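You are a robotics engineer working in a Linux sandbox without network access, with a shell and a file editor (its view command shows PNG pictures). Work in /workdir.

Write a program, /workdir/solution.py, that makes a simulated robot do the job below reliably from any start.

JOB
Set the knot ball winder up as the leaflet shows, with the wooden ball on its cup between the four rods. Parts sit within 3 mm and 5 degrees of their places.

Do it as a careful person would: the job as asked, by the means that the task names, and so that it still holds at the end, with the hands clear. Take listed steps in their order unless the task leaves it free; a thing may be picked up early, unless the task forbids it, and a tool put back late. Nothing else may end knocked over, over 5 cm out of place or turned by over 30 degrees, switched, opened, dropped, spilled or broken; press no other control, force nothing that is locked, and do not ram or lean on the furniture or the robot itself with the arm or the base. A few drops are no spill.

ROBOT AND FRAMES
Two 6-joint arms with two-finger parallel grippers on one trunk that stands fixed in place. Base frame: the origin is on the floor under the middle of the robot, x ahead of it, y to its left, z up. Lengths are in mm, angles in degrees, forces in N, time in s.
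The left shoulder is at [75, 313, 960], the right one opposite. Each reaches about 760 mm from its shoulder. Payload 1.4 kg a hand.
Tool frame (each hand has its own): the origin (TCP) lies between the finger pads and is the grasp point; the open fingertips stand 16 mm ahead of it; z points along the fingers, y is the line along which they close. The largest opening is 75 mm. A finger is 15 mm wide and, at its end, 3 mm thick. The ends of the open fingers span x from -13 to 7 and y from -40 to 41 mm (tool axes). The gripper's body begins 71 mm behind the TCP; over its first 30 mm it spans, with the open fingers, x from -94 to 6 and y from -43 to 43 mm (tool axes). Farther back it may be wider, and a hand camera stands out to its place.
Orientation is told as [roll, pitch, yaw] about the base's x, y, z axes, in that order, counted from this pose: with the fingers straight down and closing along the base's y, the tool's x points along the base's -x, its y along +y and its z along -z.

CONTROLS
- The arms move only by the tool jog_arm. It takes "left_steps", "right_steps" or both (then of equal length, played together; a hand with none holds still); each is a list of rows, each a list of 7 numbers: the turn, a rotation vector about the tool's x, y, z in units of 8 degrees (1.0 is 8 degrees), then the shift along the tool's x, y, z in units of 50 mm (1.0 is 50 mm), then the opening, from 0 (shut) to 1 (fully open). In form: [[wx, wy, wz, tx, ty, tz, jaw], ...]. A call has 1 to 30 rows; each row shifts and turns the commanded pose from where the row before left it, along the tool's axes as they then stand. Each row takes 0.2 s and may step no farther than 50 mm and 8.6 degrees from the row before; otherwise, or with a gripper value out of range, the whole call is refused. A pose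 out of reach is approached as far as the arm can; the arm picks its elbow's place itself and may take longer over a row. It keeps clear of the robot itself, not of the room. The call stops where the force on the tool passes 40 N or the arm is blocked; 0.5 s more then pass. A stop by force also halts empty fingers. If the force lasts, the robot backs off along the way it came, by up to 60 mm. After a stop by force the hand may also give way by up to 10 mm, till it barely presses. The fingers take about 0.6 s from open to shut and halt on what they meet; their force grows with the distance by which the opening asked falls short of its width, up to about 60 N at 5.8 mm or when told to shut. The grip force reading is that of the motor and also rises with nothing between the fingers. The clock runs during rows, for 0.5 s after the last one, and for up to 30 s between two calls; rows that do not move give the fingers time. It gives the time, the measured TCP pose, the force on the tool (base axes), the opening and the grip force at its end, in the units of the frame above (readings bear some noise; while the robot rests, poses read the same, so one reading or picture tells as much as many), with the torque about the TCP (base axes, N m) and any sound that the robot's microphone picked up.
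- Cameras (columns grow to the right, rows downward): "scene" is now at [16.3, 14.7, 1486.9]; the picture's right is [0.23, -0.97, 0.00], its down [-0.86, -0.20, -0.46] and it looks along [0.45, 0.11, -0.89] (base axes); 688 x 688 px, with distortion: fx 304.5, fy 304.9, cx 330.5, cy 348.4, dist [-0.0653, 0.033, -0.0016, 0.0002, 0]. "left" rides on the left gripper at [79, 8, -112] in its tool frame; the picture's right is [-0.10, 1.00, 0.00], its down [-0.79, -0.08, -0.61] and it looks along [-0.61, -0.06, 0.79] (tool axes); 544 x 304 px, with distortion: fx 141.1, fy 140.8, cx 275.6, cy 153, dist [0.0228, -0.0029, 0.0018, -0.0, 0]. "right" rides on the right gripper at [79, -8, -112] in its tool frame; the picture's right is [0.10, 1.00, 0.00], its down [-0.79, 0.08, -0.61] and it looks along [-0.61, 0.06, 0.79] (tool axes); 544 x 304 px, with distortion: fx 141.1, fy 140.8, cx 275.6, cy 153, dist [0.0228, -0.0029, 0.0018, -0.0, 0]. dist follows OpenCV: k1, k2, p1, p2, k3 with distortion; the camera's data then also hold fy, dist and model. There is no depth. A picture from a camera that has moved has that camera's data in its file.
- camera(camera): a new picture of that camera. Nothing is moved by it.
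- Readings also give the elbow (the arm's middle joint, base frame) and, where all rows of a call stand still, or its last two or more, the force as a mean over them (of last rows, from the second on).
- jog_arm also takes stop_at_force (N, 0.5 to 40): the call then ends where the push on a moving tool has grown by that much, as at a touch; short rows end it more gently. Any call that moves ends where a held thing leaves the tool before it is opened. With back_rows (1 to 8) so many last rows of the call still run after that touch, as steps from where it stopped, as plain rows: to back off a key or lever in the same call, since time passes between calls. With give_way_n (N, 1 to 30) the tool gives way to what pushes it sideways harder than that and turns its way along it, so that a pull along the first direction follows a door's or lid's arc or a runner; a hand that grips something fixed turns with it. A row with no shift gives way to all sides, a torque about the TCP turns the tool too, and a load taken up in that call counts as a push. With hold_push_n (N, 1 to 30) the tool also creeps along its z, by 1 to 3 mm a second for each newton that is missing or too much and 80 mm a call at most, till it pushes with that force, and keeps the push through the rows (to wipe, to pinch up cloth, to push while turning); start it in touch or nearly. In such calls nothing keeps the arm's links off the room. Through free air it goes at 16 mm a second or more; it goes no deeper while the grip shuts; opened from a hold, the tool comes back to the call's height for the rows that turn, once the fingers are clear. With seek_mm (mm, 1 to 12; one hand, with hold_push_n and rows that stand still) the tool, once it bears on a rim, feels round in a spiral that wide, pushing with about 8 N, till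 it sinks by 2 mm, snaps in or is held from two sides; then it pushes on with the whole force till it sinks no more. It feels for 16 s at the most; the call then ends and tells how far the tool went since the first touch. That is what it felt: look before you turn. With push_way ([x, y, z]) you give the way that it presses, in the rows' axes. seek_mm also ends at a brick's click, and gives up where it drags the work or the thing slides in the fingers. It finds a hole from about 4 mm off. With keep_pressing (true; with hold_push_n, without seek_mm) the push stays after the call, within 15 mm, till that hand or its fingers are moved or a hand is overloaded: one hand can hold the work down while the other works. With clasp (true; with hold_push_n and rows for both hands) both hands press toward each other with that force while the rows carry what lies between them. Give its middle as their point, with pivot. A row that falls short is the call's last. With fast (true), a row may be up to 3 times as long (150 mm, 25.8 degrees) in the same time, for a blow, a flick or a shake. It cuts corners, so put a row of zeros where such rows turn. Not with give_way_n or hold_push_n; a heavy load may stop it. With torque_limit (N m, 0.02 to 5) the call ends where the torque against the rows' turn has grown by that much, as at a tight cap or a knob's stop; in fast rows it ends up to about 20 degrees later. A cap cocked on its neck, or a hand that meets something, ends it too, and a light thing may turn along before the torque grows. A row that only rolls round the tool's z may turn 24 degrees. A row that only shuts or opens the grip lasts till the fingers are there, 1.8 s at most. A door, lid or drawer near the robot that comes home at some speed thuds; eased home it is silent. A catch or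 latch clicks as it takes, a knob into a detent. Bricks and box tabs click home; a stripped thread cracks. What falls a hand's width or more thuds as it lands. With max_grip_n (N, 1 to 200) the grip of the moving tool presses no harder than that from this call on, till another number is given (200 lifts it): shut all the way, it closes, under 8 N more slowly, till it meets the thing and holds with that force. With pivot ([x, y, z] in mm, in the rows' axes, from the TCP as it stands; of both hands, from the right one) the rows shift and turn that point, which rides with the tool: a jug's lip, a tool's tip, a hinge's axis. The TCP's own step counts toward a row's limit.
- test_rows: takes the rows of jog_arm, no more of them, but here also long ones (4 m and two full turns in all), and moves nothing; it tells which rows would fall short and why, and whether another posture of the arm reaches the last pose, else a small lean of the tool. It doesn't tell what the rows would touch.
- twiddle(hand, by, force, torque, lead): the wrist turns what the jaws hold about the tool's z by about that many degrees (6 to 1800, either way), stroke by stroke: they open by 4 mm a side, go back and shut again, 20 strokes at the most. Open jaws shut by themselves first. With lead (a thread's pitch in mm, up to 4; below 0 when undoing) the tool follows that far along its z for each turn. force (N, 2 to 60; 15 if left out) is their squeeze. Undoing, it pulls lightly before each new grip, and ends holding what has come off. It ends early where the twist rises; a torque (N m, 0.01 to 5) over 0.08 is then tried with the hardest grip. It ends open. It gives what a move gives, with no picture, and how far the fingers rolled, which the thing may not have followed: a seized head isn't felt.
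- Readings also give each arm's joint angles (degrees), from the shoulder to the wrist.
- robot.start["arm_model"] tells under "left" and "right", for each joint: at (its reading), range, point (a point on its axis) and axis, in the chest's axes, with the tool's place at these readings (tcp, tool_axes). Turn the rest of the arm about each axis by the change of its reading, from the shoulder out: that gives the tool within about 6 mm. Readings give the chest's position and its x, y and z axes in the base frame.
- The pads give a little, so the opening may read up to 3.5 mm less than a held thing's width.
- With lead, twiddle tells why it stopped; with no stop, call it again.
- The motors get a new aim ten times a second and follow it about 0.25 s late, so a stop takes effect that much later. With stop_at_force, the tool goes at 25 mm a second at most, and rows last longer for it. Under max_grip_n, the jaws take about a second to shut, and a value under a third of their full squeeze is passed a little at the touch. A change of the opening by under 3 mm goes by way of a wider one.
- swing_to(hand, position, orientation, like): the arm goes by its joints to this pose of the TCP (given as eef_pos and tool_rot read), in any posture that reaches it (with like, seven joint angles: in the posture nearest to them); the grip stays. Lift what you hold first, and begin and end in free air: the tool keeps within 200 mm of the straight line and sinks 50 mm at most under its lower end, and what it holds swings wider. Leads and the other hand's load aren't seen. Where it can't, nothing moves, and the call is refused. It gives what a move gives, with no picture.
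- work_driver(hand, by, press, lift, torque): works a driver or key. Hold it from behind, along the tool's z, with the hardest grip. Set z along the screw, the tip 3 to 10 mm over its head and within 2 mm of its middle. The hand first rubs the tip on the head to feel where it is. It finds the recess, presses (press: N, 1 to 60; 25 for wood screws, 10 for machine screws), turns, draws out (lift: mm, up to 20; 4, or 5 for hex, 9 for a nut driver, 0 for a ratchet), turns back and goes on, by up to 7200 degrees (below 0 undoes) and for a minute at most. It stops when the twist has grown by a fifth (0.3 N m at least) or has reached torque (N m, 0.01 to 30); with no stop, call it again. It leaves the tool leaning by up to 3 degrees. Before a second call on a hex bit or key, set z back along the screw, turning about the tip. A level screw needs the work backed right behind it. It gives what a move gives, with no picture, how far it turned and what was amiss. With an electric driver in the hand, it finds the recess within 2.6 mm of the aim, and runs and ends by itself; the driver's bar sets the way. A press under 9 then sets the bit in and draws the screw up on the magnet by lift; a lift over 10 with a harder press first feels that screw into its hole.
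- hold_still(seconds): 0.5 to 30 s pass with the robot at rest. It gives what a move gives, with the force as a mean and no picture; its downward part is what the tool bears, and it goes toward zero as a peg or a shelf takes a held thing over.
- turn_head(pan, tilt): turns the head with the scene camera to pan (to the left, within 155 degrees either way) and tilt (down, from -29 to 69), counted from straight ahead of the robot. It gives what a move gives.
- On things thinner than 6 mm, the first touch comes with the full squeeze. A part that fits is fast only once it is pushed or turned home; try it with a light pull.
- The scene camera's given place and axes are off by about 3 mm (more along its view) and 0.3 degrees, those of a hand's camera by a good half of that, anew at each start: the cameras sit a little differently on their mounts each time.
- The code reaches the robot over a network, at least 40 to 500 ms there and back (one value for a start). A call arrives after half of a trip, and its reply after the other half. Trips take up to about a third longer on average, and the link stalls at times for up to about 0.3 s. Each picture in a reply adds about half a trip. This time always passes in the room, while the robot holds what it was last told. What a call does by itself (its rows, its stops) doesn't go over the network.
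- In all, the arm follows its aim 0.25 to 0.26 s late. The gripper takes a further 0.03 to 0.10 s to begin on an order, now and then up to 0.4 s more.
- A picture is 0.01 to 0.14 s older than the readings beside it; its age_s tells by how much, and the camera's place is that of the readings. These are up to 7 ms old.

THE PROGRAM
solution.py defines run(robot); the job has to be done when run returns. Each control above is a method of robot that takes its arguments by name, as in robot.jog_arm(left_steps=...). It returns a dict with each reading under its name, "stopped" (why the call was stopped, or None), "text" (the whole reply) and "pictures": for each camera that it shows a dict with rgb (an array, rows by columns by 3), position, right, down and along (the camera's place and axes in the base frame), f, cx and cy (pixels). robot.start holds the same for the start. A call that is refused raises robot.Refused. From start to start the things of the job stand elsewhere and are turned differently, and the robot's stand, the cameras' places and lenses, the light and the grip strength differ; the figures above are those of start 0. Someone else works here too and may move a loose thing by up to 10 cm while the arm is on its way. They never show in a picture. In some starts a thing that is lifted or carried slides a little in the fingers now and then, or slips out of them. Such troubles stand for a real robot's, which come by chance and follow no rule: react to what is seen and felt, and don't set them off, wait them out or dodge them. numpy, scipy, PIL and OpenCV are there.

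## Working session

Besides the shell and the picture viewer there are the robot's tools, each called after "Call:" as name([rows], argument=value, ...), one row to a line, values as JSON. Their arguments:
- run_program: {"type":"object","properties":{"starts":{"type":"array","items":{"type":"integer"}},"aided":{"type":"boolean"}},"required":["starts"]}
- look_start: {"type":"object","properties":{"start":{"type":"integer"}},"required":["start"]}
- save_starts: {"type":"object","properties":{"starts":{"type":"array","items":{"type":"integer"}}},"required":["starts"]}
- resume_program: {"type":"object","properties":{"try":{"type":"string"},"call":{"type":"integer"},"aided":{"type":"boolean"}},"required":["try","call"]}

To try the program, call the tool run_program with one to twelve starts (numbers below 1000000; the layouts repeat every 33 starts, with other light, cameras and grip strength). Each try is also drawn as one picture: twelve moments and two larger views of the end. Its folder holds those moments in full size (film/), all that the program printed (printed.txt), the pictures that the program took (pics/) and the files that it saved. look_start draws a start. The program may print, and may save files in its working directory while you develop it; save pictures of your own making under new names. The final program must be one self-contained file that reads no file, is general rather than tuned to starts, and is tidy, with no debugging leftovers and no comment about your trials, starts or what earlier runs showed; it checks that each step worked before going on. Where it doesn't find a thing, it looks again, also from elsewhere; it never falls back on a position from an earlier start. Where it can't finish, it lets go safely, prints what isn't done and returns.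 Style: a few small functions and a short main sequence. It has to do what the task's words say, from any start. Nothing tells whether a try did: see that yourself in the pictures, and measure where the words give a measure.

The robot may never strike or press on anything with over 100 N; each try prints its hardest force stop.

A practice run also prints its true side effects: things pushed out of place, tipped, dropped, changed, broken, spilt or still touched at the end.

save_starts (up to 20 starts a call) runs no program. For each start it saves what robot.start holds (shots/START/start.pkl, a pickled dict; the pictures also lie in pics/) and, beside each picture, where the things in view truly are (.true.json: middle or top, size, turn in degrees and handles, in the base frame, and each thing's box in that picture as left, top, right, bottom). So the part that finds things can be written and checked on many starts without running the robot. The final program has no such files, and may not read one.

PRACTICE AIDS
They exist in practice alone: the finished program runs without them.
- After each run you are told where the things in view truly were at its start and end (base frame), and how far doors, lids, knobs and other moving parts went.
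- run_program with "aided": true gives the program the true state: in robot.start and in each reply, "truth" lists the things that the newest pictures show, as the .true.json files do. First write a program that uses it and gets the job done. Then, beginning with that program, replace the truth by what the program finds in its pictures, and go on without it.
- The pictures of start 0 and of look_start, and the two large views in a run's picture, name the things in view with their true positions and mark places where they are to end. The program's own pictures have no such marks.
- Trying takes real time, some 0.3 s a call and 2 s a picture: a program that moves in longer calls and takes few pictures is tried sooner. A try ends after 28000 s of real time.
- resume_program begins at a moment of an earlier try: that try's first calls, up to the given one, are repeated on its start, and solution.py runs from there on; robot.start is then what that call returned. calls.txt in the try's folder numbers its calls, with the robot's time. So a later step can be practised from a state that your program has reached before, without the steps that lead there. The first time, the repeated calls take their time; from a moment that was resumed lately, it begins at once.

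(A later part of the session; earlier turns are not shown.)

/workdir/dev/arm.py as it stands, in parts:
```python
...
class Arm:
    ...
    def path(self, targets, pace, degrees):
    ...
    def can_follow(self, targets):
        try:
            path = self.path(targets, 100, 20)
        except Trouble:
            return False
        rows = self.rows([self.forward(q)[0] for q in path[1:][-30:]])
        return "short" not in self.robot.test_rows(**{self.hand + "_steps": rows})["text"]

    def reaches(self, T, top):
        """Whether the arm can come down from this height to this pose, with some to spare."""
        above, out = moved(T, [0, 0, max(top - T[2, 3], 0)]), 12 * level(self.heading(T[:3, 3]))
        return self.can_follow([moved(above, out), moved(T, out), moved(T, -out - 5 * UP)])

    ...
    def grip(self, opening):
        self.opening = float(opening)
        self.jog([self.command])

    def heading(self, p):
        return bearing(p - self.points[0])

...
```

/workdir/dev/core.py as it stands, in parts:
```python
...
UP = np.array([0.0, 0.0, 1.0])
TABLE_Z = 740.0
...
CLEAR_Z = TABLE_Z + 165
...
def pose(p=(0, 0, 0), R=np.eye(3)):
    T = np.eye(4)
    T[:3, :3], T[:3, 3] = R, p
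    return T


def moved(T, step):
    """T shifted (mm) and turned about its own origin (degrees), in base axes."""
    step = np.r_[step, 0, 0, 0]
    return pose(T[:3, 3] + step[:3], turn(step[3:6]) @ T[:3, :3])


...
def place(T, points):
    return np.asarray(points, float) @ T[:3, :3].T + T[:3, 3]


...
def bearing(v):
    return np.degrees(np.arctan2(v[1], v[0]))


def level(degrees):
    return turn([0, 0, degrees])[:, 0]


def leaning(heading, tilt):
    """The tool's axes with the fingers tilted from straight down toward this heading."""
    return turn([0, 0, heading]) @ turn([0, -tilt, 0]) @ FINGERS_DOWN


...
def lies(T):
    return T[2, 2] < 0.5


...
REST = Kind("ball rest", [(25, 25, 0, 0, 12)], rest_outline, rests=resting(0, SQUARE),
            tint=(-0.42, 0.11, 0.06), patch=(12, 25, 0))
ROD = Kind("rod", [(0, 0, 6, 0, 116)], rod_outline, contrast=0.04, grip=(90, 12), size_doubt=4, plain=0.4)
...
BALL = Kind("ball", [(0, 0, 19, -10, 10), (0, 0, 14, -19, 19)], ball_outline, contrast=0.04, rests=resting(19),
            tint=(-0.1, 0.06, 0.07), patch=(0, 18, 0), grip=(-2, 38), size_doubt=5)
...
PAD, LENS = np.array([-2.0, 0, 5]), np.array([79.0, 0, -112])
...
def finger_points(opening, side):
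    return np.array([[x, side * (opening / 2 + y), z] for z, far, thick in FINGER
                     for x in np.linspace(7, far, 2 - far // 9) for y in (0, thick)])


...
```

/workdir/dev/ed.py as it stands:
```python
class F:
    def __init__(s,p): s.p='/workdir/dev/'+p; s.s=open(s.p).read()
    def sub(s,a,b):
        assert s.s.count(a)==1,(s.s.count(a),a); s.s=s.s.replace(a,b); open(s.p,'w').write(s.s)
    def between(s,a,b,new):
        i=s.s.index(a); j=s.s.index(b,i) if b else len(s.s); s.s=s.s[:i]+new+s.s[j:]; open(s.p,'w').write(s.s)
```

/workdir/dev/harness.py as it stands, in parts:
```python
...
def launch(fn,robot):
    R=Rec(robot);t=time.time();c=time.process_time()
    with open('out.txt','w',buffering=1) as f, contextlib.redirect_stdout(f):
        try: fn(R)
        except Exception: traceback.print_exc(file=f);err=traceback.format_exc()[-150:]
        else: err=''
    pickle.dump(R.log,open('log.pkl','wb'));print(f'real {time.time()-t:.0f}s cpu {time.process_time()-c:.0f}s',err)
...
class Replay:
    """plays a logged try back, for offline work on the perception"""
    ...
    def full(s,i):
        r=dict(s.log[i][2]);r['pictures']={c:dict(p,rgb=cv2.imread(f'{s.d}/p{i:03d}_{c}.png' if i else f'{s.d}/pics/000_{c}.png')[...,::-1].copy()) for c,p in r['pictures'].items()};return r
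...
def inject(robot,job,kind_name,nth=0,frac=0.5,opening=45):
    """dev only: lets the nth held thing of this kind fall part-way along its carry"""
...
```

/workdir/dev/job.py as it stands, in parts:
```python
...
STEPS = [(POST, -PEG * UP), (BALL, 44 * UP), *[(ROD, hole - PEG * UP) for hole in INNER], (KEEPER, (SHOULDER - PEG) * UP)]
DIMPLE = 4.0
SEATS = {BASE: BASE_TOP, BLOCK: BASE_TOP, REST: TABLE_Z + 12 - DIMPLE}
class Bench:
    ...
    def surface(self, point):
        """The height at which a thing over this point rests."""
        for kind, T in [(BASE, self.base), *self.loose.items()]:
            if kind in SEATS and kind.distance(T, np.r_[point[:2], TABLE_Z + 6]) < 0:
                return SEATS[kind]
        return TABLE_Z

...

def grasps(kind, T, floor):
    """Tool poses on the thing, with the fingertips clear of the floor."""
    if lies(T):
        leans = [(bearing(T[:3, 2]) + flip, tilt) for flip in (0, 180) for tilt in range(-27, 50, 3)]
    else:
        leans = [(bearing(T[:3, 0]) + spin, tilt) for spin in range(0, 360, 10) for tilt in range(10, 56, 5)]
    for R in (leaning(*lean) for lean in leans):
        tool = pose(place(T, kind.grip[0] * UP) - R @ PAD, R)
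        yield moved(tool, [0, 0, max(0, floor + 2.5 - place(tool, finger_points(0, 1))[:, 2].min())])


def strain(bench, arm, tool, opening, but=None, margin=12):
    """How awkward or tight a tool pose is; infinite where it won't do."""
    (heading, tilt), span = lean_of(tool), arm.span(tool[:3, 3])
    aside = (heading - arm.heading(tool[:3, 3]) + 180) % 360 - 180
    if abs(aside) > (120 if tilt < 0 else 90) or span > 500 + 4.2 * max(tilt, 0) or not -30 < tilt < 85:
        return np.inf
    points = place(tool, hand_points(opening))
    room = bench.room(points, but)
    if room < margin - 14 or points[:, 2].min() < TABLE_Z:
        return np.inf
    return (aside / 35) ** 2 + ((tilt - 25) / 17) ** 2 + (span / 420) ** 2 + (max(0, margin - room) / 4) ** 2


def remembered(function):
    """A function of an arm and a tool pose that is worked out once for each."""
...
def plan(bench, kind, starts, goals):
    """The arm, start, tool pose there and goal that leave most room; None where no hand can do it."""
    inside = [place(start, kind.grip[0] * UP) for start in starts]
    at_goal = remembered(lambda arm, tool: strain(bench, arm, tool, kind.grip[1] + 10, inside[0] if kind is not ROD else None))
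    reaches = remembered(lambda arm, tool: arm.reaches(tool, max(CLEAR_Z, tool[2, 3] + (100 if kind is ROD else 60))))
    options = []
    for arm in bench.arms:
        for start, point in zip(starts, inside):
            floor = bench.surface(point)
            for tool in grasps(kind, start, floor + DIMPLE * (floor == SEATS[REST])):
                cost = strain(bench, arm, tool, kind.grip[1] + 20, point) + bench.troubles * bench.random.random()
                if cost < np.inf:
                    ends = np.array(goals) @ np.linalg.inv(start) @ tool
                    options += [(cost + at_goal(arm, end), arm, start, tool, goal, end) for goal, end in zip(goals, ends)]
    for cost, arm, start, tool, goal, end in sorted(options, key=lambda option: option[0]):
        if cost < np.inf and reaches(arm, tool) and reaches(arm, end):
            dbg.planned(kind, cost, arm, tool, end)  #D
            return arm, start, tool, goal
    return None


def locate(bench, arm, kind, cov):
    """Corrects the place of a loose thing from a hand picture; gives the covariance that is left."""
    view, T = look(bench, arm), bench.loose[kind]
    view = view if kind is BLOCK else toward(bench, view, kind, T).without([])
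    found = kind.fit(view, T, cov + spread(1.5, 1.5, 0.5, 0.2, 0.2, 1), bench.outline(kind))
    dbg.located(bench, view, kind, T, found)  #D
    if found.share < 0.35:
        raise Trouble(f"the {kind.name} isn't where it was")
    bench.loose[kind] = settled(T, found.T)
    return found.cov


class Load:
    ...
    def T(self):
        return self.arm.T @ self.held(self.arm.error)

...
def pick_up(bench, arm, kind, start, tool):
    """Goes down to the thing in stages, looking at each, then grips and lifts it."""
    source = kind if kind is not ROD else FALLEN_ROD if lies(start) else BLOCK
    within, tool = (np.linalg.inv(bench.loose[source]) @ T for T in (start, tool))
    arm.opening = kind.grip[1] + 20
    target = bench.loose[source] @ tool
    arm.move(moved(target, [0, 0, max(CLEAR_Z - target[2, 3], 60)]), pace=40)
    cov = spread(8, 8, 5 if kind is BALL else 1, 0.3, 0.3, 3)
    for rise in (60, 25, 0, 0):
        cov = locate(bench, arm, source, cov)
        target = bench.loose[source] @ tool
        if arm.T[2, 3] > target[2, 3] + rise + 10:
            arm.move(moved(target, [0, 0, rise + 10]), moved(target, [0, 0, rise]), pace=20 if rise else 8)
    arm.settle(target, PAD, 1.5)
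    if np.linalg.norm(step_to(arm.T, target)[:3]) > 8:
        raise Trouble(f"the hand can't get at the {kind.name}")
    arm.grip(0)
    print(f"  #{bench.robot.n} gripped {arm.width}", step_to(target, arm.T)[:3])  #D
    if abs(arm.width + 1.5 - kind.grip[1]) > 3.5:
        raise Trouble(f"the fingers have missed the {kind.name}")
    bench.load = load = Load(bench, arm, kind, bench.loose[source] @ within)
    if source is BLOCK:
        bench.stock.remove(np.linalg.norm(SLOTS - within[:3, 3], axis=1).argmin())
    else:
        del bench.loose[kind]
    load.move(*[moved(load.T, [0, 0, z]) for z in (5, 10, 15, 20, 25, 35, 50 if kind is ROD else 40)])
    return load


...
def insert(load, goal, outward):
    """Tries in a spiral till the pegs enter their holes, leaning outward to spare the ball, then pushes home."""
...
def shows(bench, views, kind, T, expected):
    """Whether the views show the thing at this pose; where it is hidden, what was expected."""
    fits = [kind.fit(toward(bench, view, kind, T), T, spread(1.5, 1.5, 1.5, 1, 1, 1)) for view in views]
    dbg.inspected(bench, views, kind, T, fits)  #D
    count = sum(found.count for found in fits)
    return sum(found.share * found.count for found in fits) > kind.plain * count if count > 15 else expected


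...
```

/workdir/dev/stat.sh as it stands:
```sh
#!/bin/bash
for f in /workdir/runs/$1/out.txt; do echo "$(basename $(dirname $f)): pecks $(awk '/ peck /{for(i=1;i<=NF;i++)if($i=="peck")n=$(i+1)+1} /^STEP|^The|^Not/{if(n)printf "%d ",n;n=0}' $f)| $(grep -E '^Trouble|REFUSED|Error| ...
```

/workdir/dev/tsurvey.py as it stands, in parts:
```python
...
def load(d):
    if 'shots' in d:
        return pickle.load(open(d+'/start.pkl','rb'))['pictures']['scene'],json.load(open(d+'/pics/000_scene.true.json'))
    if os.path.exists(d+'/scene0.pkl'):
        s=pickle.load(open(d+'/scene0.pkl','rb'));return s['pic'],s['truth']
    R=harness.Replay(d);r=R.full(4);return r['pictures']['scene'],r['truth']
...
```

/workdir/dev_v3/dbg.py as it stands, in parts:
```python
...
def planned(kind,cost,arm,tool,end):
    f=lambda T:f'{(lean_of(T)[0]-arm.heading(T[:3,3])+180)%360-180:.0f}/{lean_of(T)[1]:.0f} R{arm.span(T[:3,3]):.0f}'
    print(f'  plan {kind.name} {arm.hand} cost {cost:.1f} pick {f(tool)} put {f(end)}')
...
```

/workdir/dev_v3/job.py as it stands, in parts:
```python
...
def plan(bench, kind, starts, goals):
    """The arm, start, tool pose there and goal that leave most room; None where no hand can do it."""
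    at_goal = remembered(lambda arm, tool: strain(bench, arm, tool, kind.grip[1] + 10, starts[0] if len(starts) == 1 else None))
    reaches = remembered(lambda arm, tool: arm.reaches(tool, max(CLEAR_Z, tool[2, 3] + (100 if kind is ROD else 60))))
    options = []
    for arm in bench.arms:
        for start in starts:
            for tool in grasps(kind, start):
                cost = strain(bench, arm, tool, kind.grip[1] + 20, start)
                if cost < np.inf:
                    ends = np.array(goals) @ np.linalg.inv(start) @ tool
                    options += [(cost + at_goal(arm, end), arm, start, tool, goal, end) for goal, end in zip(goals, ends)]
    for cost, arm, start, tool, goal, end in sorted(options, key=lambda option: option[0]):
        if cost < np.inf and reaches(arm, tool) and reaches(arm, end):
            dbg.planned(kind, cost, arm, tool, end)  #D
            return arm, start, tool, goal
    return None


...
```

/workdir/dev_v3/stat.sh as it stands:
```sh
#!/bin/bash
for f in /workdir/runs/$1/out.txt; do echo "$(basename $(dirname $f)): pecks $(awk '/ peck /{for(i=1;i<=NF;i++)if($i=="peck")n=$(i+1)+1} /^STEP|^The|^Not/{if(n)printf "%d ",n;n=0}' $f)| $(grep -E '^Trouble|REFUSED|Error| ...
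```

```bash
cd /workdir/dev; python3 - <<'E'
from ed import F
f=F('job.py')
f.between('def grasps(','def strain(','''def off_the_floor(tool, kind, T):
    """The tool pose, raised till the fingertips clear what the thing stands on; a ball may sit in a dimple."""
    floor = max(TABLE_Z, place(T, kind.cloud)[:, 2].min())
    floor += DIMPLE * (kind is BALL and floor > TABLE_Z + 3)
    return moved(tool, max(0, floor + 2.5 - place(tool, finger_points(0, 1))[:, 2].min()) * UP)


def grasps(kind, T):
    if lies(T):
        leans = [(bearing(T[:3, 2]) + flip, tilt) for flip in (0, 180) for tilt in range(-27, 50, 3)]
    else:
        leans = [(bearing(T[:3, 0]) + spin, tilt) for spin in range(0, 360, 10) for tilt in range(10, 56, 5)]
    for R in (leaning(*lean) for lean in leans):
        yield off_the_floor(pose(place(T, kind.grip[0] * UP) - R @ PAD, R), kind, T)


''')
f.sub('''            floor = bench.surface(point)
            for tool in grasps(kind, start, floor + DIMPLE * (floor == SEATS[REST])):
''','''            for tool in grasps(kind, start):
''')
f.sub('''        cov = locate(bench, arm, source, cov)
        target = bench.loose[source] @ tool
''','''        cov = locate(bench, arm, source, cov)
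        target = off_the_floor(bench.loose[source] @ tool, kind, bench.loose[source] @ within)
''')
f.sub('found.share < 0.35','found.share < 0.4')
f.sub('''    return sum(found.share * found.count for found in fits) > kind.plain * count if count > 15 else expected
''','''    share = sum(found.share * found.count for found in fits) / max(count, 1)
    return share > kind.plain - 0.05 * expected if count > 15 else expected
''')
f=F('arm.py')
f.sub('''12 * level(self.heading(T[:3, 3]))
        return self.can_follow([moved(above, out), moved(T, out), moved(T, -out - 5 * UP)])''','''level(self.heading(T[:3, 3]))
        return self.can_follow([moved(above, 20 * out), moved(T, 20 * out), moved(T, -12 * out - 5 * UP)])''')
E
export OMP_NUM_THREADS=1 OPENBLAS_NUM_THREADS=1
(python3 tsurvey.py 1.45 ../runs/007_start{0..19} > /tmp/g145.txt 2>&1 &) ; time python3 tsurvey.py 0.7 ../runs/007_start{0..19}; sleep 20; cat /tmp/g145.txt
```

```text
007_5 ball rest off 11; 007_1 ball off 333; 007_4 ball rest off 14; 007_5 ball rest off 11; 007_6 ball off 289; Traceback (most recent call last):
  File "/workdir/dev/tsurvey.py", line 35, in <module>
    o=one(d,gain);n+=not o
  File "/workdir/dev/tsurvey.py", line 14, in one
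    pic,truth=load(d)
              ~~~~^^^
  File "/workdir/dev/tsurvey.py", line 12, in load
    R=harness.Replay(d);r=R.full(4);return r['pictures']['scene'],r['truth']
  File "/workdir/dev/harness.py", line 35, in __init__
    s.d=d;s.log=pickle.load(open(d+'/log.pkl','rb'));s.n=0;s.start=s.full(0);s.truth=s.start.get('truth')
                            ~~~~^^^^^^^^^^^^^^^^^^^
FileNotFoundError: [Errno 2] No such file or directory: '../runs/007_start7/log.pkl'Traceback (most recent call last):
  File "/workdir/dev/tsurvey.py", line 35, in <module>
    o=one(d,gain);n+=not o
  File "/workdir/dev/tsurvey.py", line 14, in one
    pic,truth=load(d)
              ~~~~^^^
  File "/workdir/dev/tsurvey.py", line 12, in load
    R=harness.Replay(d);r=R.full(4);return r['pictures']['scene'],r['truth']
  File "/workdir/dev/harness.py", line 35, in __init__
    s.d=d;s.log=pickle.load(open(d+'/log.pkl','rb'));s.n=0;s.start=s.full(0);s.truth=s.start.get('truth')
                            ~~~~^^^^^^^^^^^^^^^^^^^
FileNotFoundError: [Errno 2] No such file or directory: '../runs/007_start7/log.pkl'

real	1m29.094s
user	1m16.109s
sys	0m8.324s
```

```bash
cd /workdir/dev; mkdir -p ../scenes; cat > mkscenes.py <<'E'
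import sys,glob,os,pickle;sys.path.insert(0,'/workdir/dev')
import harness
for d in sorted(glob.glob('/workdir/runs/0[12]*_start*')+glob.glob('/workdir/runs/0[3-9]*_start*')):
    n=d.split('start')[1];o=f'/workdir/scenes/{n}'
    if os.path.exists(o) or not os.path.exists(d+'/log.pkl') or not os.path.exists(d+'/p004_scene.png'):continue
    r=harness.Replay(d).full(4)
    if r.get('truth'):
        os.makedirs(o);pickle.dump(dict(pic=r['pictures']['scene'],truth=r['truth']),open(o+'/scene0.pkl','wb'))
E
python3 mkscenes.py; ls ../scenes | wc -l; ls ../scenes | tr '\n' ' '; export OMP_NUM_THREADS=1 OPENBLAS_NUM_THREADS=1; python3 -m cProfile -s cumtime tsurvey.py 1 ../scenes/2000 | head -30 | cut -c1-130
```

```text
35
0 1 10 11 12 13 14 15 16 17 18 19 2 20 2000 2001 2002 2003 21 22 23 24 25 26 27 28 29 3 30 4 5 6 7 8 9 
clean 1 of 1
         3484589 function calls (3469406 primitive calls) in 17.812 seconds

   Ordered by: cumulative time

   ncalls  tottime  percall  cumtime  percall filename:lineno(function)
    400/1    0.006    0.000   17.813   17.813 {built-in method builtins.exec}
        1    0.003    0.003   17.813   17.813 tsurvey.py:1(<module>)
        1    0.026    0.026   16.485   16.485 tsurvey.py:13(one)
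        6    0.009    0.002   16.253    2.709 job.py:59(search)
        6    0.004    0.001   16.225    2.704 survey.py:74(search)
       40    0.029    0.001   14.547    0.364 core.py:308(fit)
       40    3.129    0.078   14.495    0.362 core.py:418(fit)
      320    0.392    0.001    6.460    0.020 core.py:392(snap)
     1102    0.006    0.000    5.701    0.005 {built-in method builtins.max}
      320    0.002    0.000    5.691    0.018 core.py:431(<genexpr>)
     1320    0.196    0.000    4.792    0.004 core.py:367(traced)
       57    0.012    0.000    3.099    0.054 __init__.py:1(<module>)
     2740    0.595    0.000    2.414    0.001 core.py:154(sample)
      396    0.016    0.000    2.314    0.006 job.py:40(stocked)
     2013    0.479    0.000    1.926    0.001 core.py:232(outline)
     2740    1.809    0.001    1.809    0.001 {remap}
     1584    0.013    0.000    1.676    0.001 core.py:200(shifted)
     1320    1.662    0.001    1.662    0.001 core.py:381(signed)
        6    0.083    0.014    1.649    0.275 survey.py:54(spots)
     1584    0.025    0.000    1.612    0.001 core.py:259(standing_rod_outline)
    494/5    0.005    0.000    1.325    0.265 <frozen importlib._bootstrap>:1349(_find_and_load)
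    493/5    0.011    0.000    1.325    0.265 <frozen importlib._bootstrap>:1304(_find_and_load_unlocked)
    474/5    0.003    0.000    1.322    0.264 <frozen importlib._bootstrap>:911(_load_unlocked)
```

```bash
cd /workdir/dev; export OMP_NUM_THREADS=1 OPENBLAS_NUM_THREADS=1
(python3 tsurvey.py 1.5 ../scenes/* > /tmp/g15.txt 2>&1 &) ; time python3 tsurvey.py 1 ../scenes/*; sleep 30; cat /tmp/g15.txt
```

```text
2001 ball rest off 301, ball off 145; 
clean 34 of 35
1 ball off 156; 10 ball off 209; 13 ball off 434; 15 ball off 104; 18 ball off 232; 20 ball off 281; 2001 NO BASE; 2002 ball off 227; 2003 ball off 249; 21 ball off 10; 22 ball off 135; 24 no ball rest, ball off 250; 28 ball off 367; 29 ball off 109; 4 ball rest off 12; 6 ball rest off 347, ball off 337; 
clean 19 of 35
real	6m44.145s
user	5m27.941s
sys	0m35.326s
```

```bash
cd /workdir/dev; cat > /tmp/b.py <<'E'
import sys,glob,pickle,os;sys.path.insert(0,'/workdir/dev')
import numpy as np,cv2
A=pickle.load(open('/tmp/expo.pkl','rb'))
for k,c in enumerate(('scene','left','right')):
    X=A[:,1+3*k:4+3*k]
    for nm,r in(('R/G',X[:,0]/X[:,1]),('B/G',X[:,2]/X[:,1])):
        o=[i for i in np.argsort(r) if r[i]==r[i]];print(c,nm,*[f'{A[i,0]:.0f}:{r[i]:.2f}' for i in o[:3]+o[-3:]])
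R={}
for n in A[:,0].astype(int):
    s=pickle.load(open(f'/workdir/shots/{n}/start.pkl','rb'))
    for c in('scene','left','right'):
        g=s['pictures'][c]['rgb'].astype(np.float32).mean(2);hp=g-cv2.GaussianBlur(g,(0,0),1.5)
        noise=np.percentile(np.abs(hp),30)/0.385
        gr=lambda im:np.hypot(*np.gradient(im));a,b=gr(cv2.GaussianBlur(g,(0,0),0.5)),gr(cv2.GaussianBlur(g,(0,0),2));m=b>np.percentile(b,99)
        R.setdefault(c,[]).append((n,noise,np.percentile(a[m]/b[m],80)))
for c,r in R.items():
    r=np.array(r)
    for k,nm,sg in((1,'noise',-1),(2,'sharp',1)):
        o=np.argsort(sg*r[:,k]);print(c,nm,f'med {np.median(r[:,k]):.2f}',*[f'{r[i,0]:.0f}:{r[i,k]:.2f}' for i in o[:8]])
E
python3 /tmp/b.py
```

```text
scene R/G 2001:1.00 3033:1.08 3083:1.08 3000:1.22 3095:1.23 24:1.24
scene B/G 3095:0.67 3027:0.68 24:0.70 11:0.82 3025:0.82 12:0.83
left R/G 3002:1.01 3068:1.03 3013:1.05 3042:1.23 3003:1.25 3054:1.34
left B/G 0:0.70 3067:0.70 3027:0.71 3005:0.82 3028:0.82 3086:0.83
right R/G 3059:0.91 3002:1.03 6:1.07 3051:1.23 3030:1.23 3024:1.24
right B/G 3067:0.70 29:0.71 23:0.71 3000:0.84 3084:0.85 3059:0.87
scene noise med 1.25 3066:2.49 3020:2.38 3098:2.38 2:2.37 21:2.32 3040:2.30 3034:2.28 3093:2.26
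scene sharp med 2.55 3069:2.27 3046:2.28 3068:2.29 3043:2.29 3025:2.31 3:2.31 3027:2.31 3086:2.32
left noise med 1.80 3014:3.22 3069:3.04 3071:2.90 3085:2.87 3016:2.81 3025:2.79 19:2.78 3082:2.71
left sharp med 2.37 3031:1.84 3035:1.88 3046:1.92 3038:1.94 3070:2.00 3026:2.00 3013:2.01 3067:2.02
right noise med 1.69 3075:2.74 3006:2.70 3007:2.65 3030:2.63 3061:2.63 3010:2.61 3057:2.59 16:2.59
right sharp med 2.39 3080:1.82 3029:1.86 3017:1.87 3021:1.89 3050:1.89 26:1.91 3035:1.94 3005:1.94
```

Call:
run_program(starts=[2001,3051,3042,3002,3001,3035,3069,3014,3080,3046,3059,26], aided=true)

```text
start 2001: the program ran to its end; ended at 536 s after 360 calls; force stops 0; side effects: none; picture: runs/031_start2001/film.png
truly, at the start (base frame, mm): winding rod middle [522.0, 180.0, 805.0], turned -68.0 degrees; winding rod middle [540.0, 136.0, 805.0], turned -68.0 degrees; winding rod middle [478.0, 162.0, 805.0], turned -68.0 degrees; winding rod middle [496.0, 117.0, 805.0], turned -68.0 degrees; cup post middle [562.0, 31.0, 761.0], turned 81.0 degrees; wooden ball middle [553.0, -23.0, 759.0], turned -82.0 degrees; keeper plate middle [333.0, -113.0, 753.0], turned 159.0 degrees; rod block middle [487.0, 139.0, 751.0], turned -68.0 degrees; ball rest middle [455.0, -135.0, 746.0], turned -90.0 degrees; leaflet middle [719.0, 61.0, 873.0], turned -86.0 degrees
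truly, at the end (base frame, mm): winding rod middle [377.0, -3.0, 805.0], turned -160.0 degrees; winding rod middle [377.0, 33.0, 805.0], turned -75.0 degrees; winding rod middle [413.0, -3.0, 805.0], turned -91.0 degrees; winding rod middle [413.0, 33.0, 805.0], turned -50.0 degrees; cup post middle [395.0, 15.0, 768.0], turned 70.0 degrees; wooden ball middle [395.0, 15.0, 806.0], turned -72.0 degrees; keeper plate middle [395.0, 15.0, 861.0], turned 180.0 degrees; ball rest middle [455.0, -135.0, 746.0], turned -90.0 degrees; rod block middle [487.0, 139.0, 751.0], turned -68.0 degrees
real 829s cpu 146s

start 3051: the program ran to its end; ended at 417 s after 335 calls; force stops 0; side effects: none; picture: runs/031_start3051/film.png
truly, at the start (base frame, mm): winding rod middle [311.0, 185.0, 805.0], turned -99.0 degrees; winding rod middle [304.0, 138.0, 805.0], turned -99.0 degrees; winding rod middle [264.0, 193.0, 805.0], turned -99.0 degrees; winding rod middle [256.0, 145.0, 805.0], turned -99.0 degrees; cup post middle [341.0, 337.0, 761.0], turned -91.0 degrees; wooden ball middle [292.0, -235.0, 759.0], turned -132.0 degrees; keeper plate middle [395.0, -52.0, 753.0], turned -121.0 degrees; ball rest middle [355.0, -135.0, 746.0], turned -90.0 degrees; cord end fuser plug middle [230.0, 603.0, 830.0], turned 180.0 degrees; rod block middle [260.0, 169.0, 751.0], turned -99.0 degrees; cord end fuser cord middle [229.0, 691.0, 760.0]; leaflet middle [614.0, -54.0, 873.0], turned -87.0 degrees
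truly, at the end (base frame, mm): winding rod middle [277.0, 33.0, 805.0], turned -130.0 degrees; winding rod middle [277.0, -3.0, 805.0], turned -113.0 degrees; winding rod middle [313.0, -3.0, 805.0], turned -121.0 degrees; winding rod middle [313.0, 33.0, 805.0], turned -110.0 degrees; cup post middle [295.0, 15.0, 768.0], turned -153.0 degrees; wooden ball middle [295.0, 15.0, 806.0], turned -112.0 degrees; keeper plate middle [295.0, 15.0, 861.0], turned -90.0 degrees; rod block middle [259.0, 167.0, 751.0], turned -101.0 degrees; ball rest middle [355.0, -135.0, 746.0], turned -90.0 degrees
real 663s cpu 100s

start 3042: the program ran to its end; ended at 601 s after 463 calls; force stops 0; side effects: none; picture: runs/031_start3042/film.png
truly, at the start (base frame, mm): winding rod middle [518.0, 134.0, 805.0], turned -91.0 degrees; winding rod middle [517.0, 86.0, 805.0], turned -91.0 degrees; winding rod middle [470.0, 134.0, 805.0], turned -91.0 degrees; winding rod middle [469.0, 86.0, 805.0], turned -91.0 degrees; cup post middle [649.0, 163.0, 761.0], turned -20.0 degrees; wooden ball middle [427.0, -206.0, 767.0], turned -71.0 degrees; keeper plate middle [481.0, -364.0, 753.0], turned -103.0 degrees; cord end fuser plug middle [430.0, 503.0, 830.0], turned 180.0 degrees; ball rest middle [427.0, -206.0, 746.0], turned -71.0 degrees; cord end fuser cord middle [429.0, 591.0, 760.0]; fuser plunger middle [280.0, 750.0, 886.0], slid to -0.0 (shut 0.0, open 22.0); cord end fuser middle [350.0, 750.0, 813.0], turned 180.0 degrees; rod block middle [469.0, 110.0, 751.0], turned -91.0 degrees; fuser power key middle [425.0, 780.0, 792.0], slid to -0.0 (shut 0.0, open 2.0)
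truly, at the end (base frame, mm): winding rod middle [477.0, -67.0, 805.0], turned -104.0 degrees; winding rod middle [477.0, -103.0, 805.0], turned -89.0 degrees; winding rod middle [513.0, -103.0, 805.0], turned -111.0 degrees; winding rod middle [513.0, -67.0, 805.0], turned -109.0 degrees; cup post middle [495.0, -85.0, 768.0], turned -52.0 degrees; wooden ball middle [495.0, -85.0, 806.0], turned -49.0 degrees; keeper plate middle [495.0, -85.0, 861.0], turned 0.0 degrees; ball rest middle [427.0, -207.0, 746.0], turned -71.0 degrees; rod block middle [468.0, 108.0, 751.0], turned -93.0 degrees
truly, parts that move: fuser plunger slides from 0 (shut) to 22 (open) mm: -0 at the start, -0 to -0 on the way, -0 at the end; fuser power key slides from 0 (shut) to 2 (open) mm: -0 at the start, -0 to -0 on the way, -0 at the end
real 811s cpu 119s

start 3002: the program ran to its end; ended at 428 s after 298 calls; force stops 0; side effects: none; picture: runs/031_start3002/film.png
truly, at the start (base frame, mm): winding rod middle [600.0, 155.0, 805.0], turned -101.0 degrees; winding rod middle [591.0, 108.0, 805.0], turned -101.0 degrees; winding rod middle [553.0, 164.0, 805.0], turned -101.0 degrees; winding rod middle [544.0, 117.0, 805.0], turned -101.0 degrees; cup post middle [462.0, 38.0, 761.0], turned -145.0 degrees; wooden ball middle [595.0, -83.0, 759.0], turned 39.0 degrees; keeper plate middle [404.0, -254.0, 753.0], turned 58.0 degrees; cord end fuser cord middle [379.0, 641.0, 760.0]; ball rest middle [505.0, -185.0, 746.0], turned -90.0 degrees; fuser plunger middle [230.0, 800.0, 886.0], slid to -0.0 (shut 0.0, open 22.0); cord end fuser middle [300.0, 800.0, 813.0], turned 180.0 degrees; fuser power key middle [375.0, 830.0, 792.0], slid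 to -0.0 (shut 0.0, open 2.0); rod block middle [548.0, 140.0, 751.0], turned -101.0 degrees
truly, at the end (base frame, mm): winding rod middle [427.0, -53.0, 805.0], turned 170.0 degrees; winding rod middle [427.0, -17.0, 805.0], turned -120.0 degrees; winding rod middle [463.0, -53.0, 805.0], turned -131.0 degrees; winding rod middle [463.0, -17.0, 805.0], turned -71.0 degrees; cup post middle [445.0, -35.0, 768.0], turned 155.0 degrees; wooden ball middle [445.0, -35.0, 806.0], turned 48.0 degrees; keeper plate middle [445.0, -35.0, 861.0], turned 90.0 degrees; ball rest middle [505.0, -185.0, 746.0], turned -90.0 degrees; rod block middle [546.0, 141.0, 751.0], turned -101.0 degrees
truly, parts that move: fuser plunger slides from 0 (shut) to 22 (open) mm: -0 at the start, -0 to -0 on the way, -0 at the end; fuser power key slides from 0 (shut) to 2 (open) mm: -0 at the start, -0 to -0 on the way, -0 at the end
real 669s cpu 100s

start 3001: the program ran to its end; ended at 575 s after 370 calls; force stops 0; side effects: none; picture: runs/031_start3001/film.png
truly, at the start (base frame, mm): winding rod middle [487.0, 182.0, 805.0], turned -88.0 degrees; winding rod middle [489.0, 134.0, 805.0], turned -88.0 degrees; winding rod middle [439.0, 180.0, 805.0], turned -88.0 degrees; winding rod middle [441.0, 132.0, 805.0], turned -88.0 degrees; cup post middle [451.0, 294.0, 761.0], turned 25.0 degrees; wooden ball middle [503.0, -39.0, 759.0], turned -90.0 degrees; keeper plate middle [461.0, -264.0, 753.0], turned -7.0 degrees; rod block middle [440.0, 156.0, 751.0], turned -88.0 degrees; ball rest middle [455.0, -135.0, 746.0], turned -90.0 degrees; leaflet middle [677.0, -84.0, 873.0], turned -76.0 degrees
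truly, at the end (base frame, mm): winding rod middle [377.0, 33.0, 805.0], turned -120.0 degrees; winding rod middle [377.0, -3.0, 805.0], turned -70.0 degrees; winding rod middle [413.0, -3.0, 805.0], turned -110.0 degrees; winding rod middle [413.0, 33.0, 805.0], turned -109.0 degrees; cup post middle [395.0, 15.0, 768.0], turned -16.0 degrees; wooden ball middle [395.0, 15.0, 806.0], turned -70.0 degrees; keeper plate middle [395.0, 15.0, 861.0], turned 0.0 degrees; rod block middle [438.0, 155.0, 751.0], turned -88.0 degrees; ball rest middle [455.0, -135.0, 746.0], turned -90.0 degrees
real 867s cpu 162s

start 3035: the program ran to its end; ended at 422 s after 305 calls; force stops 0; side effects: none; picture: runs/031_start3035/film.png
truly, at the start (base frame, mm): winding rod middle [600.0, 155.0, 805.0], turned -101.0 degrees; winding rod middle [591.0, 108.0, 805.0], turned -101.0 degrees; winding rod middle [553.0, 164.0, 805.0], turned -101.0 degrees; winding rod middle [544.0, 117.0, 805.0], turned -101.0 degrees; cup post middle [462.0, 38.0, 761.0], turned -145.0 degrees; wooden ball middle [595.0, -83.0, 759.0], turned 39.0 degrees; keeper plate middle [404.0, -254.0, 753.0], turned 58.0 degrees; ball rest middle [505.0, -185.0, 746.0], turned -90.0 degrees; rod block middle [548.0, 140.0, 751.0], turned -101.0 degrees
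truly, at the end (base frame, mm): winding rod middle [427.0, -53.0, 805.0], turned 169.0 degrees; winding rod middle [427.0, -17.0, 805.0], turned -121.0 degrees; winding rod middle [463.0, -53.0, 805.0], turned -129.0 degrees; winding rod middle [463.0, -17.0, 805.0], turned -71.0 degrees; cup post middle [445.0, -35.0, 768.0], turned 154.0 degrees; wooden ball middle [445.0, -35.0, 806.0], turned 48.0 degrees; keeper plate middle [445.0, -35.0, 861.0], turned 91.0 degrees; ball rest middle [505.0, -185.0, 746.0], turned -90.0 degrees; rod block middle [546.0, 141.0, 751.0], turned -101.0 degrees
real 672s cpu 100s

start 3069: the program ran to its end; ended at 608 s after 388 calls; force stops 0; side effects: none; picture: runs/031_start3069/film.png
truly, at the start (base frame, mm): winding rod middle [568.0, 234.0, 805.0], turned -90.0 degrees; winding rod middle [569.0, 186.0, 805.0], turned -90.0 degrees; winding rod middle [520.0, 233.0, 805.0], turned -90.0 degrees; winding rod middle [521.0, 185.0, 805.0], turned -90.0 degrees; cup post middle [455.0, 87.0, 761.0], turned 54.0 degrees; wooden ball middle [549.0, -89.0, 759.0], turned 157.0 degrees; keeper plate middle [460.0, -156.0, 753.0], turned 124.0 degrees; cord end fuser cord middle [429.0, 691.0, 760.0]; fuser plunger middle [280.0, 850.0, 886.0], slid to -0.0 (shut 0.0, open 22.0); cord end fuser middle [350.0, 850.0, 813.0], turned 180.0 degrees
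truly, at the end (base frame, mm): winding rod middle [477.0, -3.0, 805.0], turned -69.0 degrees; winding rod middle [477.0, 33.0, 805.0], turned -110.0 degrees; winding rod middle [513.0, -3.0, 805.0], turned -110.0 degrees; winding rod middle [513.0, 33.0, 805.0], turned -70.0 degrees; cup post middle [495.0, 15.0, 768.0], turned 4.0 degrees; wooden ball middle [495.0, 15.0, 806.0], turned 117.0 degrees; keeper plate middle [495.0, 15.0, 861.0], turned 180.0 degrees; rod block middle [520.0, 209.0, 751.0], turned -90.0 degrees
truly, parts that move: fuser plunger slides from 0 (shut) to 22 (open) mm: -0 at the start, -0 to -0 on the way, -0 at the end
real 829s cpu 121s

start 3014: the program ran to its end; ended at 649 s after 520 calls; force stops 0; side effects: none; picture: runs/031_start3014/film.png
truly, at the start (base frame, mm): winding rod middle [580.0, 199.0, 805.0], turned -82.0 degrees; winding rod middle [587.0, 152.0, 805.0], turned -82.0 degrees; winding rod middle [532.0, 192.0, 805.0], turned -82.0 degrees; winding rod middle [539.0, 145.0, 805.0], turned -82.0 degrees; cup post middle [522.0, 76.0, 761.0], turned -61.0 degrees; wooden ball middle [538.0, -241.0, 759.0], turned 90.0 degrees; keeper plate middle [489.0, -156.0, 753.0], turned 95.0 degrees; cord end fuser plug middle [480.0, 553.0, 830.0], turned 180.0 degrees; fuser plunger middle [330.0, 800.0, 886.0], slid to -0.0 (shut 0.0, open 22.0); cord end fuser cord middle [479.0, 641.0, 760.0]; cord end fuser middle [400.0, 800.0, 813.0], turned 180.0 degrees; fuser power key middle [475.0, 830.0, 792.0], slid to -0.0 (shut 0.0, open 2.0)
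truly, at the end (base frame, mm): winding rod middle [527.0, -53.0, 805.0], turned -149.0 degrees; winding rod middle [527.0, -17.0, 805.0], turned -101.0 degrees; winding rod middle [563.0, -53.0, 805.0], turned -110.0 degrees; winding rod middle [563.0, -17.0, 805.0], turned -70.0 degrees; cup post middle [545.0, -35.0, 768.0], turned -61.0 degrees; wooden ball middle [545.0, -35.0, 806.0], turned 110.0 degrees; keeper plate middle [545.0, -35.0, 861.0], turned 90.0 degrees; rod block middle [534.0, 169.0, 751.0], turned -81.0 degrees
truly, parts that move: fuser plunger slides from 0 (shut) to 22 (open) mm: -0 at the start, -0 to -0 on the way, -0 at the end; fuser power key slides from 0 (shut) to 2 (open) mm: -0 at the start, -0 to -0 on the way, -0 at the end
real 805s cpu 108s

start 3080: the program ran to its end; ended at 421 s after 507 calls; force stops 0; side effects: none; picture: runs/031_start3080/film.png
truly, at the start (base frame, mm): winding rod middle [580.0, 199.0, 805.0], turned -82.0 degrees; winding rod middle [587.0, 152.0, 805.0], turned -82.0 degrees; winding rod middle [532.0, 192.0, 805.0], turned -82.0 degrees; winding rod middle [539.0, 145.0, 805.0], turned -82.0 degrees; cup post middle [522.0, 76.0, 761.0], turned -61.0 degrees; wooden ball middle [538.0, -241.0, 759.0], turned 90.0 degrees; keeper plate middle [489.0, -156.0, 753.0], turned 95.0 degrees; rod block middle [536.0, 168.0, 751.0], turned -82.0 degrees
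truly, at the end (base frame, mm): winding rod middle [527.0, -53.0, 805.0], turned -150.0 degrees; winding rod middle [527.0, -17.0, 805.0], turned -100.0 degrees; winding rod middle [563.0, -53.0, 805.0], turned -110.0 degrees; winding rod middle [563.0, -17.0, 805.0], turned -71.0 degrees; cup post middle [545.0, -35.0, 768.0], turned -62.0 degrees; wooden ball middle [545.0, -35.0, 806.0], turned 110.0 degrees; keeper plate middle [545.0, -35.0, 861.0], turned 90.0 degrees; rod block middle [535.0, 169.0, 751.0], turned -82.0 degrees
real 709s cpu 105s

start 3046: the program ran to its end; ended at 606 s after 377 calls; force stops 0; side effects: none; picture: runs/031_start3046/film.png
truly, at the start (base frame, mm): winding rod middle [516.0, 250.0, 805.0], turned -76.0 degrees; winding rod middle [528.0, 203.0, 805.0], turned -76.0 degrees; winding rod middle [469.0, 238.0, 805.0], turned -76.0 degrees; winding rod middle [481.0, 191.0, 805.0], turned -76.0 degrees; cup post middle [616.0, 79.0, 761.0], turned 62.0 degrees; wooden ball middle [644.0, -9.0, 759.0], turned -57.0 degrees; keeper plate middle [399.0, -241.0, 753.0], turned -140.0 degrees; cord end fuser cord middle [429.0, 691.0, 760.0]; ball rest middle [555.0, -135.0, 746.0], turned -90.0 degrees; rod block middle [475.0, 215.0, 751.0], turned -76.0 degrees; cord end fuser middle [350.0, 850.0, 813.0], turned 180.0 degrees
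truly, at the end (base frame, mm): winding rod middle [477.0, -3.0, 805.0], turned -60.0 degrees; winding rod middle [477.0, 33.0, 805.0], turned -90.0 degrees; winding rod middle [513.0, -3.0, 805.0], turned -101.0 degrees; winding rod middle [513.0, 33.0, 805.0], turned -51.0 degrees; cup post middle [495.0, 15.0, 768.0], turned 50.0 degrees; wooden ball middle [495.0, 15.0, 806.0], turned -47.0 degrees; keeper plate middle [495.0, 15.0, 861.0], turned -90.0 degrees; rod block middle [475.0, 214.0, 751.0], turned -76.0 degrees
real 815s cpu 107s

start 3059: the program ran to its end; ended at 414 s after 305 calls; force stops 0; side effects: none; picture: runs/031_start3059/film.png
truly, at the start (base frame, mm): winding rod middle [524.0, 190.0, 805.0], turned -87.0 degrees; winding rod middle [526.0, 142.0, 805.0], turned -87.0 degrees; winding rod middle [476.0, 187.0, 805.0], turned -87.0 degrees; winding rod middle [478.0, 139.0, 805.0], turned -87.0 degrees; cup post middle [331.0, 233.0, 761.0], turned 168.0 degrees; wooden ball middle [529.0, -193.0, 759.0], turned 114.0 degrees; keeper plate middle [330.0, -184.0, 753.0], turned 30.0 degrees; rod block middle [477.0, 163.0, 751.0], turned -87.0 degrees; ball rest middle [455.0, -135.0, 746.0], turned -90.0 degrees; leaflet middle [675.0, 25.0, 873.0], turned -91.0 degrees
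truly, at the end (base frame, mm): winding rod middle [377.0, -3.0, 805.0], turned -171.0 degrees; winding rod middle [377.0, 33.0, 805.0], turned -110.0 degrees; winding rod middle [413.0, -3.0, 805.0], turned -110.0 degrees; winding rod middle [413.0, 33.0, 805.0], turned -60.0 degrees; cup post middle [395.0, 15.0, 768.0], turned 138.0 degrees; wooden ball middle [395.0, 15.0, 806.0], turned 143.0 degrees; keeper plate middle [395.0, 15.0, 861.0], turned 90.0 degrees; rod block middle [475.0, 163.0, 751.0], turned -87.0 degrees; ball rest middle [455.0, -135.0, 746.0], turned -90.0 degrees
real 673s cpu 101s

start 26: the program ran to its end; ended at 532 s after 382 calls; force stops 0; side effects: none; picture: runs/031_start26/film.png
truly, at the start (base frame, mm): winding rod middle [558.0, 126.0, 805.0], turned -107.0 degrees; winding rod middle [543.0, 80.0, 805.0], turned -107.0 degrees; winding rod middle [512.0, 140.0, 805.0], turned -107.0 degrees; winding rod middle [497.0, 94.0, 805.0], turned -107.0 degrees; cup post middle [553.0, -26.0, 761.0], turned -26.0 degrees; wooden ball middle [557.0, -143.0, 767.0], turned -61.0 degrees; keeper plate middle [476.0, -367.0, 753.0], turned 159.0 degrees; cord end fuser plug middle [380.0, 503.0, 830.0], turned 180.0 degrees; cord end fuser cord middle [379.0, 591.0, 760.0]; cord end fuser middle [300.0, 750.0, 813.0], turned 180.0 degrees; ball rest middle [557.0, -143.0, 746.0], turned -61.0 degrees; fuser power key middle [375.0, 780.0, 792.0], slid to -0.0 (shut 0.0, open 2.0); rod block middle [505.0, 117.0, 751.0], turned -107.0 degrees
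truly, at the end (base frame, mm): winding rod middle [427.0, -67.0, 805.0], turned -126.0 degrees; winding rod middle [427.0, -103.0, 805.0], turned -111.0 degrees; winding rod middle [463.0, -103.0, 805.0], turned -129.0 degrees; winding rod middle [463.0, -67.0, 805.0], turned -147.0 degrees; cup post middle [445.0, -85.0, 768.0], turned -25.0 degrees; wooden ball middle [445.0, -85.0, 806.0], turned -49.0 degrees; keeper plate middle [445.0, -85.0, 861.0], turned -89.0 degrees; rod block middle [503.0, 117.0, 751.0], turned -107.0 degrees; cord end fuser cord middle [379.0, 591.0, 760.0]
truly, parts that move: fuser power key slides from 0 (shut) to 2 (open) mm: -0 at the start, -0 to -0 on the way, -0 at the end
real 773s cpu 123s
```

```bash
cd /workdir; cp -r dev dev_v4; dev/stat.sh '031_*'; grep -c test_rows runs/031_start3080/calls.txt runs/031_start3014/calls.txt; dev/lg 031_start3080 3 150 | grep -E 'plan|stand|STEP'; python3 dev/slips.py '031_*' | tail -20
```

```text
031_start2001: pecks 1 1 2 1 1 1 | Trouble: the ball isn't where it was;
031_start26: pecks 2 1 1 1 1 1 | Trouble: the keeper isn't where it was;
031_start3001: pecks 1 1 1 1 1 1 | Trouble: the ball isn't where it was;
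031_start3002: pecks 1 1 1 1 1 1 | 
031_start3014: pecks 1 1 1 1 1 1 | 
031_start3035: pecks 1 1 1 2 1 1 | 
031_start3042: pecks 2 1 1 1 1 3 | Trouble: the keeper isn't where it was;
031_start3046: pecks 3 1 3 1 1 1 | 
031_start3051: pecks 1 1 1 1 1 1 | 
031_start3059: pecks 1 1 1 1 2 1 | 
031_start3069: pecks 1 2 1 2 1 1 | 
031_start3080: pecks 1 1 1 1 1 1 | 
runs/031_start3080/calls.txt:228
runs/031_start3014/calls.txt:228
STEP cup post
 plan cup post left cost 5.7 pick -4/40 R510 put 4/40 R586
 stand by cost 8.5 across 83 gap 56 hind 0.0 [-40, 230, 150]
STEP ball
 plan ball right cost 3.2 pick 3/30 R478 put 1/30 R550
 stand by cost 9.7 across -76 gap 48 hind 0.0 [40, 230, 200]
STEP rod
 plan rod left cost 7.4 pick 1/45 R482 put -5/45 R610
 stand by cost 8.8 across 91 gap 45 hind 0.4 [-40, 230, 150]
STEP rod
 plan rod left cost 11.2 pick -4/45 R501 put 22/45 R591
 stand by cost 12.3 across 75 gap 60 hind 3.3 [-40, 230, 150]
STEP rod
 plan rod left cost 12.9 pick -1/50 R527 put -44/50 R582
 stand by cost 9.2 across 108 gap 41 hind 1.1 [-40, 190, 125]
STEP rod
 plan rod left cost 6.8 pick 3/35 R545 put 4/35 R561
 stand by cost 9.4 across 73 gap 54 hind 0.4 [-40, 230, 150]
STEP keeper
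 plan keeper right cost 8.3 pick 16/30 R450 put 1/30 R550
 stand by cost 12.0 across -100 gap 39 hind 3.0 [40, 230, 200]
031_start2001 185 left winding rod rows 6 since grip 4.5 d [-2.8 -1.8 -3.1] w 10.5 10.5 tilt 0 0 None at [430.0, 50.0, 843.0]
031_start3014 311 left winding rod rows 9 since grip 6.1 d [ 0.6  0.6 -5.2] w 10.6 10.6 tilt 0 1 None at [579.0, 0.0, 841.0]
031_start3080 50 left cup post rows 7 since grip 4.7 d [ 0.1  1.  -3. ] w 20.9 20.9 tilt 1 1 None at [544.0, -33.0, 805.0]
031_start3080 311 left winding rod rows 9 since grip 5.1 d [ 0.6  0.5 -4.2] w 10.6 10.6 tilt 1 1 None at [578.0, -1.0, 844.0]
12 runs
```

```bash
cd /workdir/dev; python3 - <<'E'
from ed import F
f=F('job.py')
f.sub('''    reaches = remembered(lambda arm, tool: arm.reaches(tool, max(CLEAR_Z, tool[2, 3] + (100 if kind is ROD else 60))))
    options = []
''','''    options, lift = [], 100 if kind is ROD else 60
''')
f.between('''    for cost, arm, start, tool, goal, end in sorted(options''','''    return None


def locate''','''    for spare in (20, 8):
        reaches = remembered(lambda arm, tool: arm.reaches(tool, max(CLEAR_Z, tool[2, 3] + lift), spare))
        for cost, arm, start, tool, goal, end in sorted(options, key=lambda option: option[0]):
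            if cost < np.inf and reaches(arm, tool) and reaches(arm, end):
                dbg.planned(kind, cost, arm, tool, end)  #D
                return arm, start, tool, goal
''')
f=F('arm.py')
f.sub('def reaches(self, T, top):','def reaches(self, T, top, spare):')
f.sub('with some to spare','with so much to spare')
f.sub('''[moved(above, 20 * out), moved(T, 20 * out), moved(T, -12 * out - 5 * UP)]''','''[moved(above, spare * out), moved(T, spare * out), moved(T, -0.6 * spare * out - 5 * UP)]''')
E
cat > stub_post.py <<'E'
import sys;sys.path.insert(0,'/workdir/dev')
import harness, job
def run(robot):
    del job.STEPS[1:]
    harness.inject(robot,job,'cup post',0,0)
    harness.launch(job.run, robot)
E
cp stub_post.py ../solution.py
```

```text
(no output)
```

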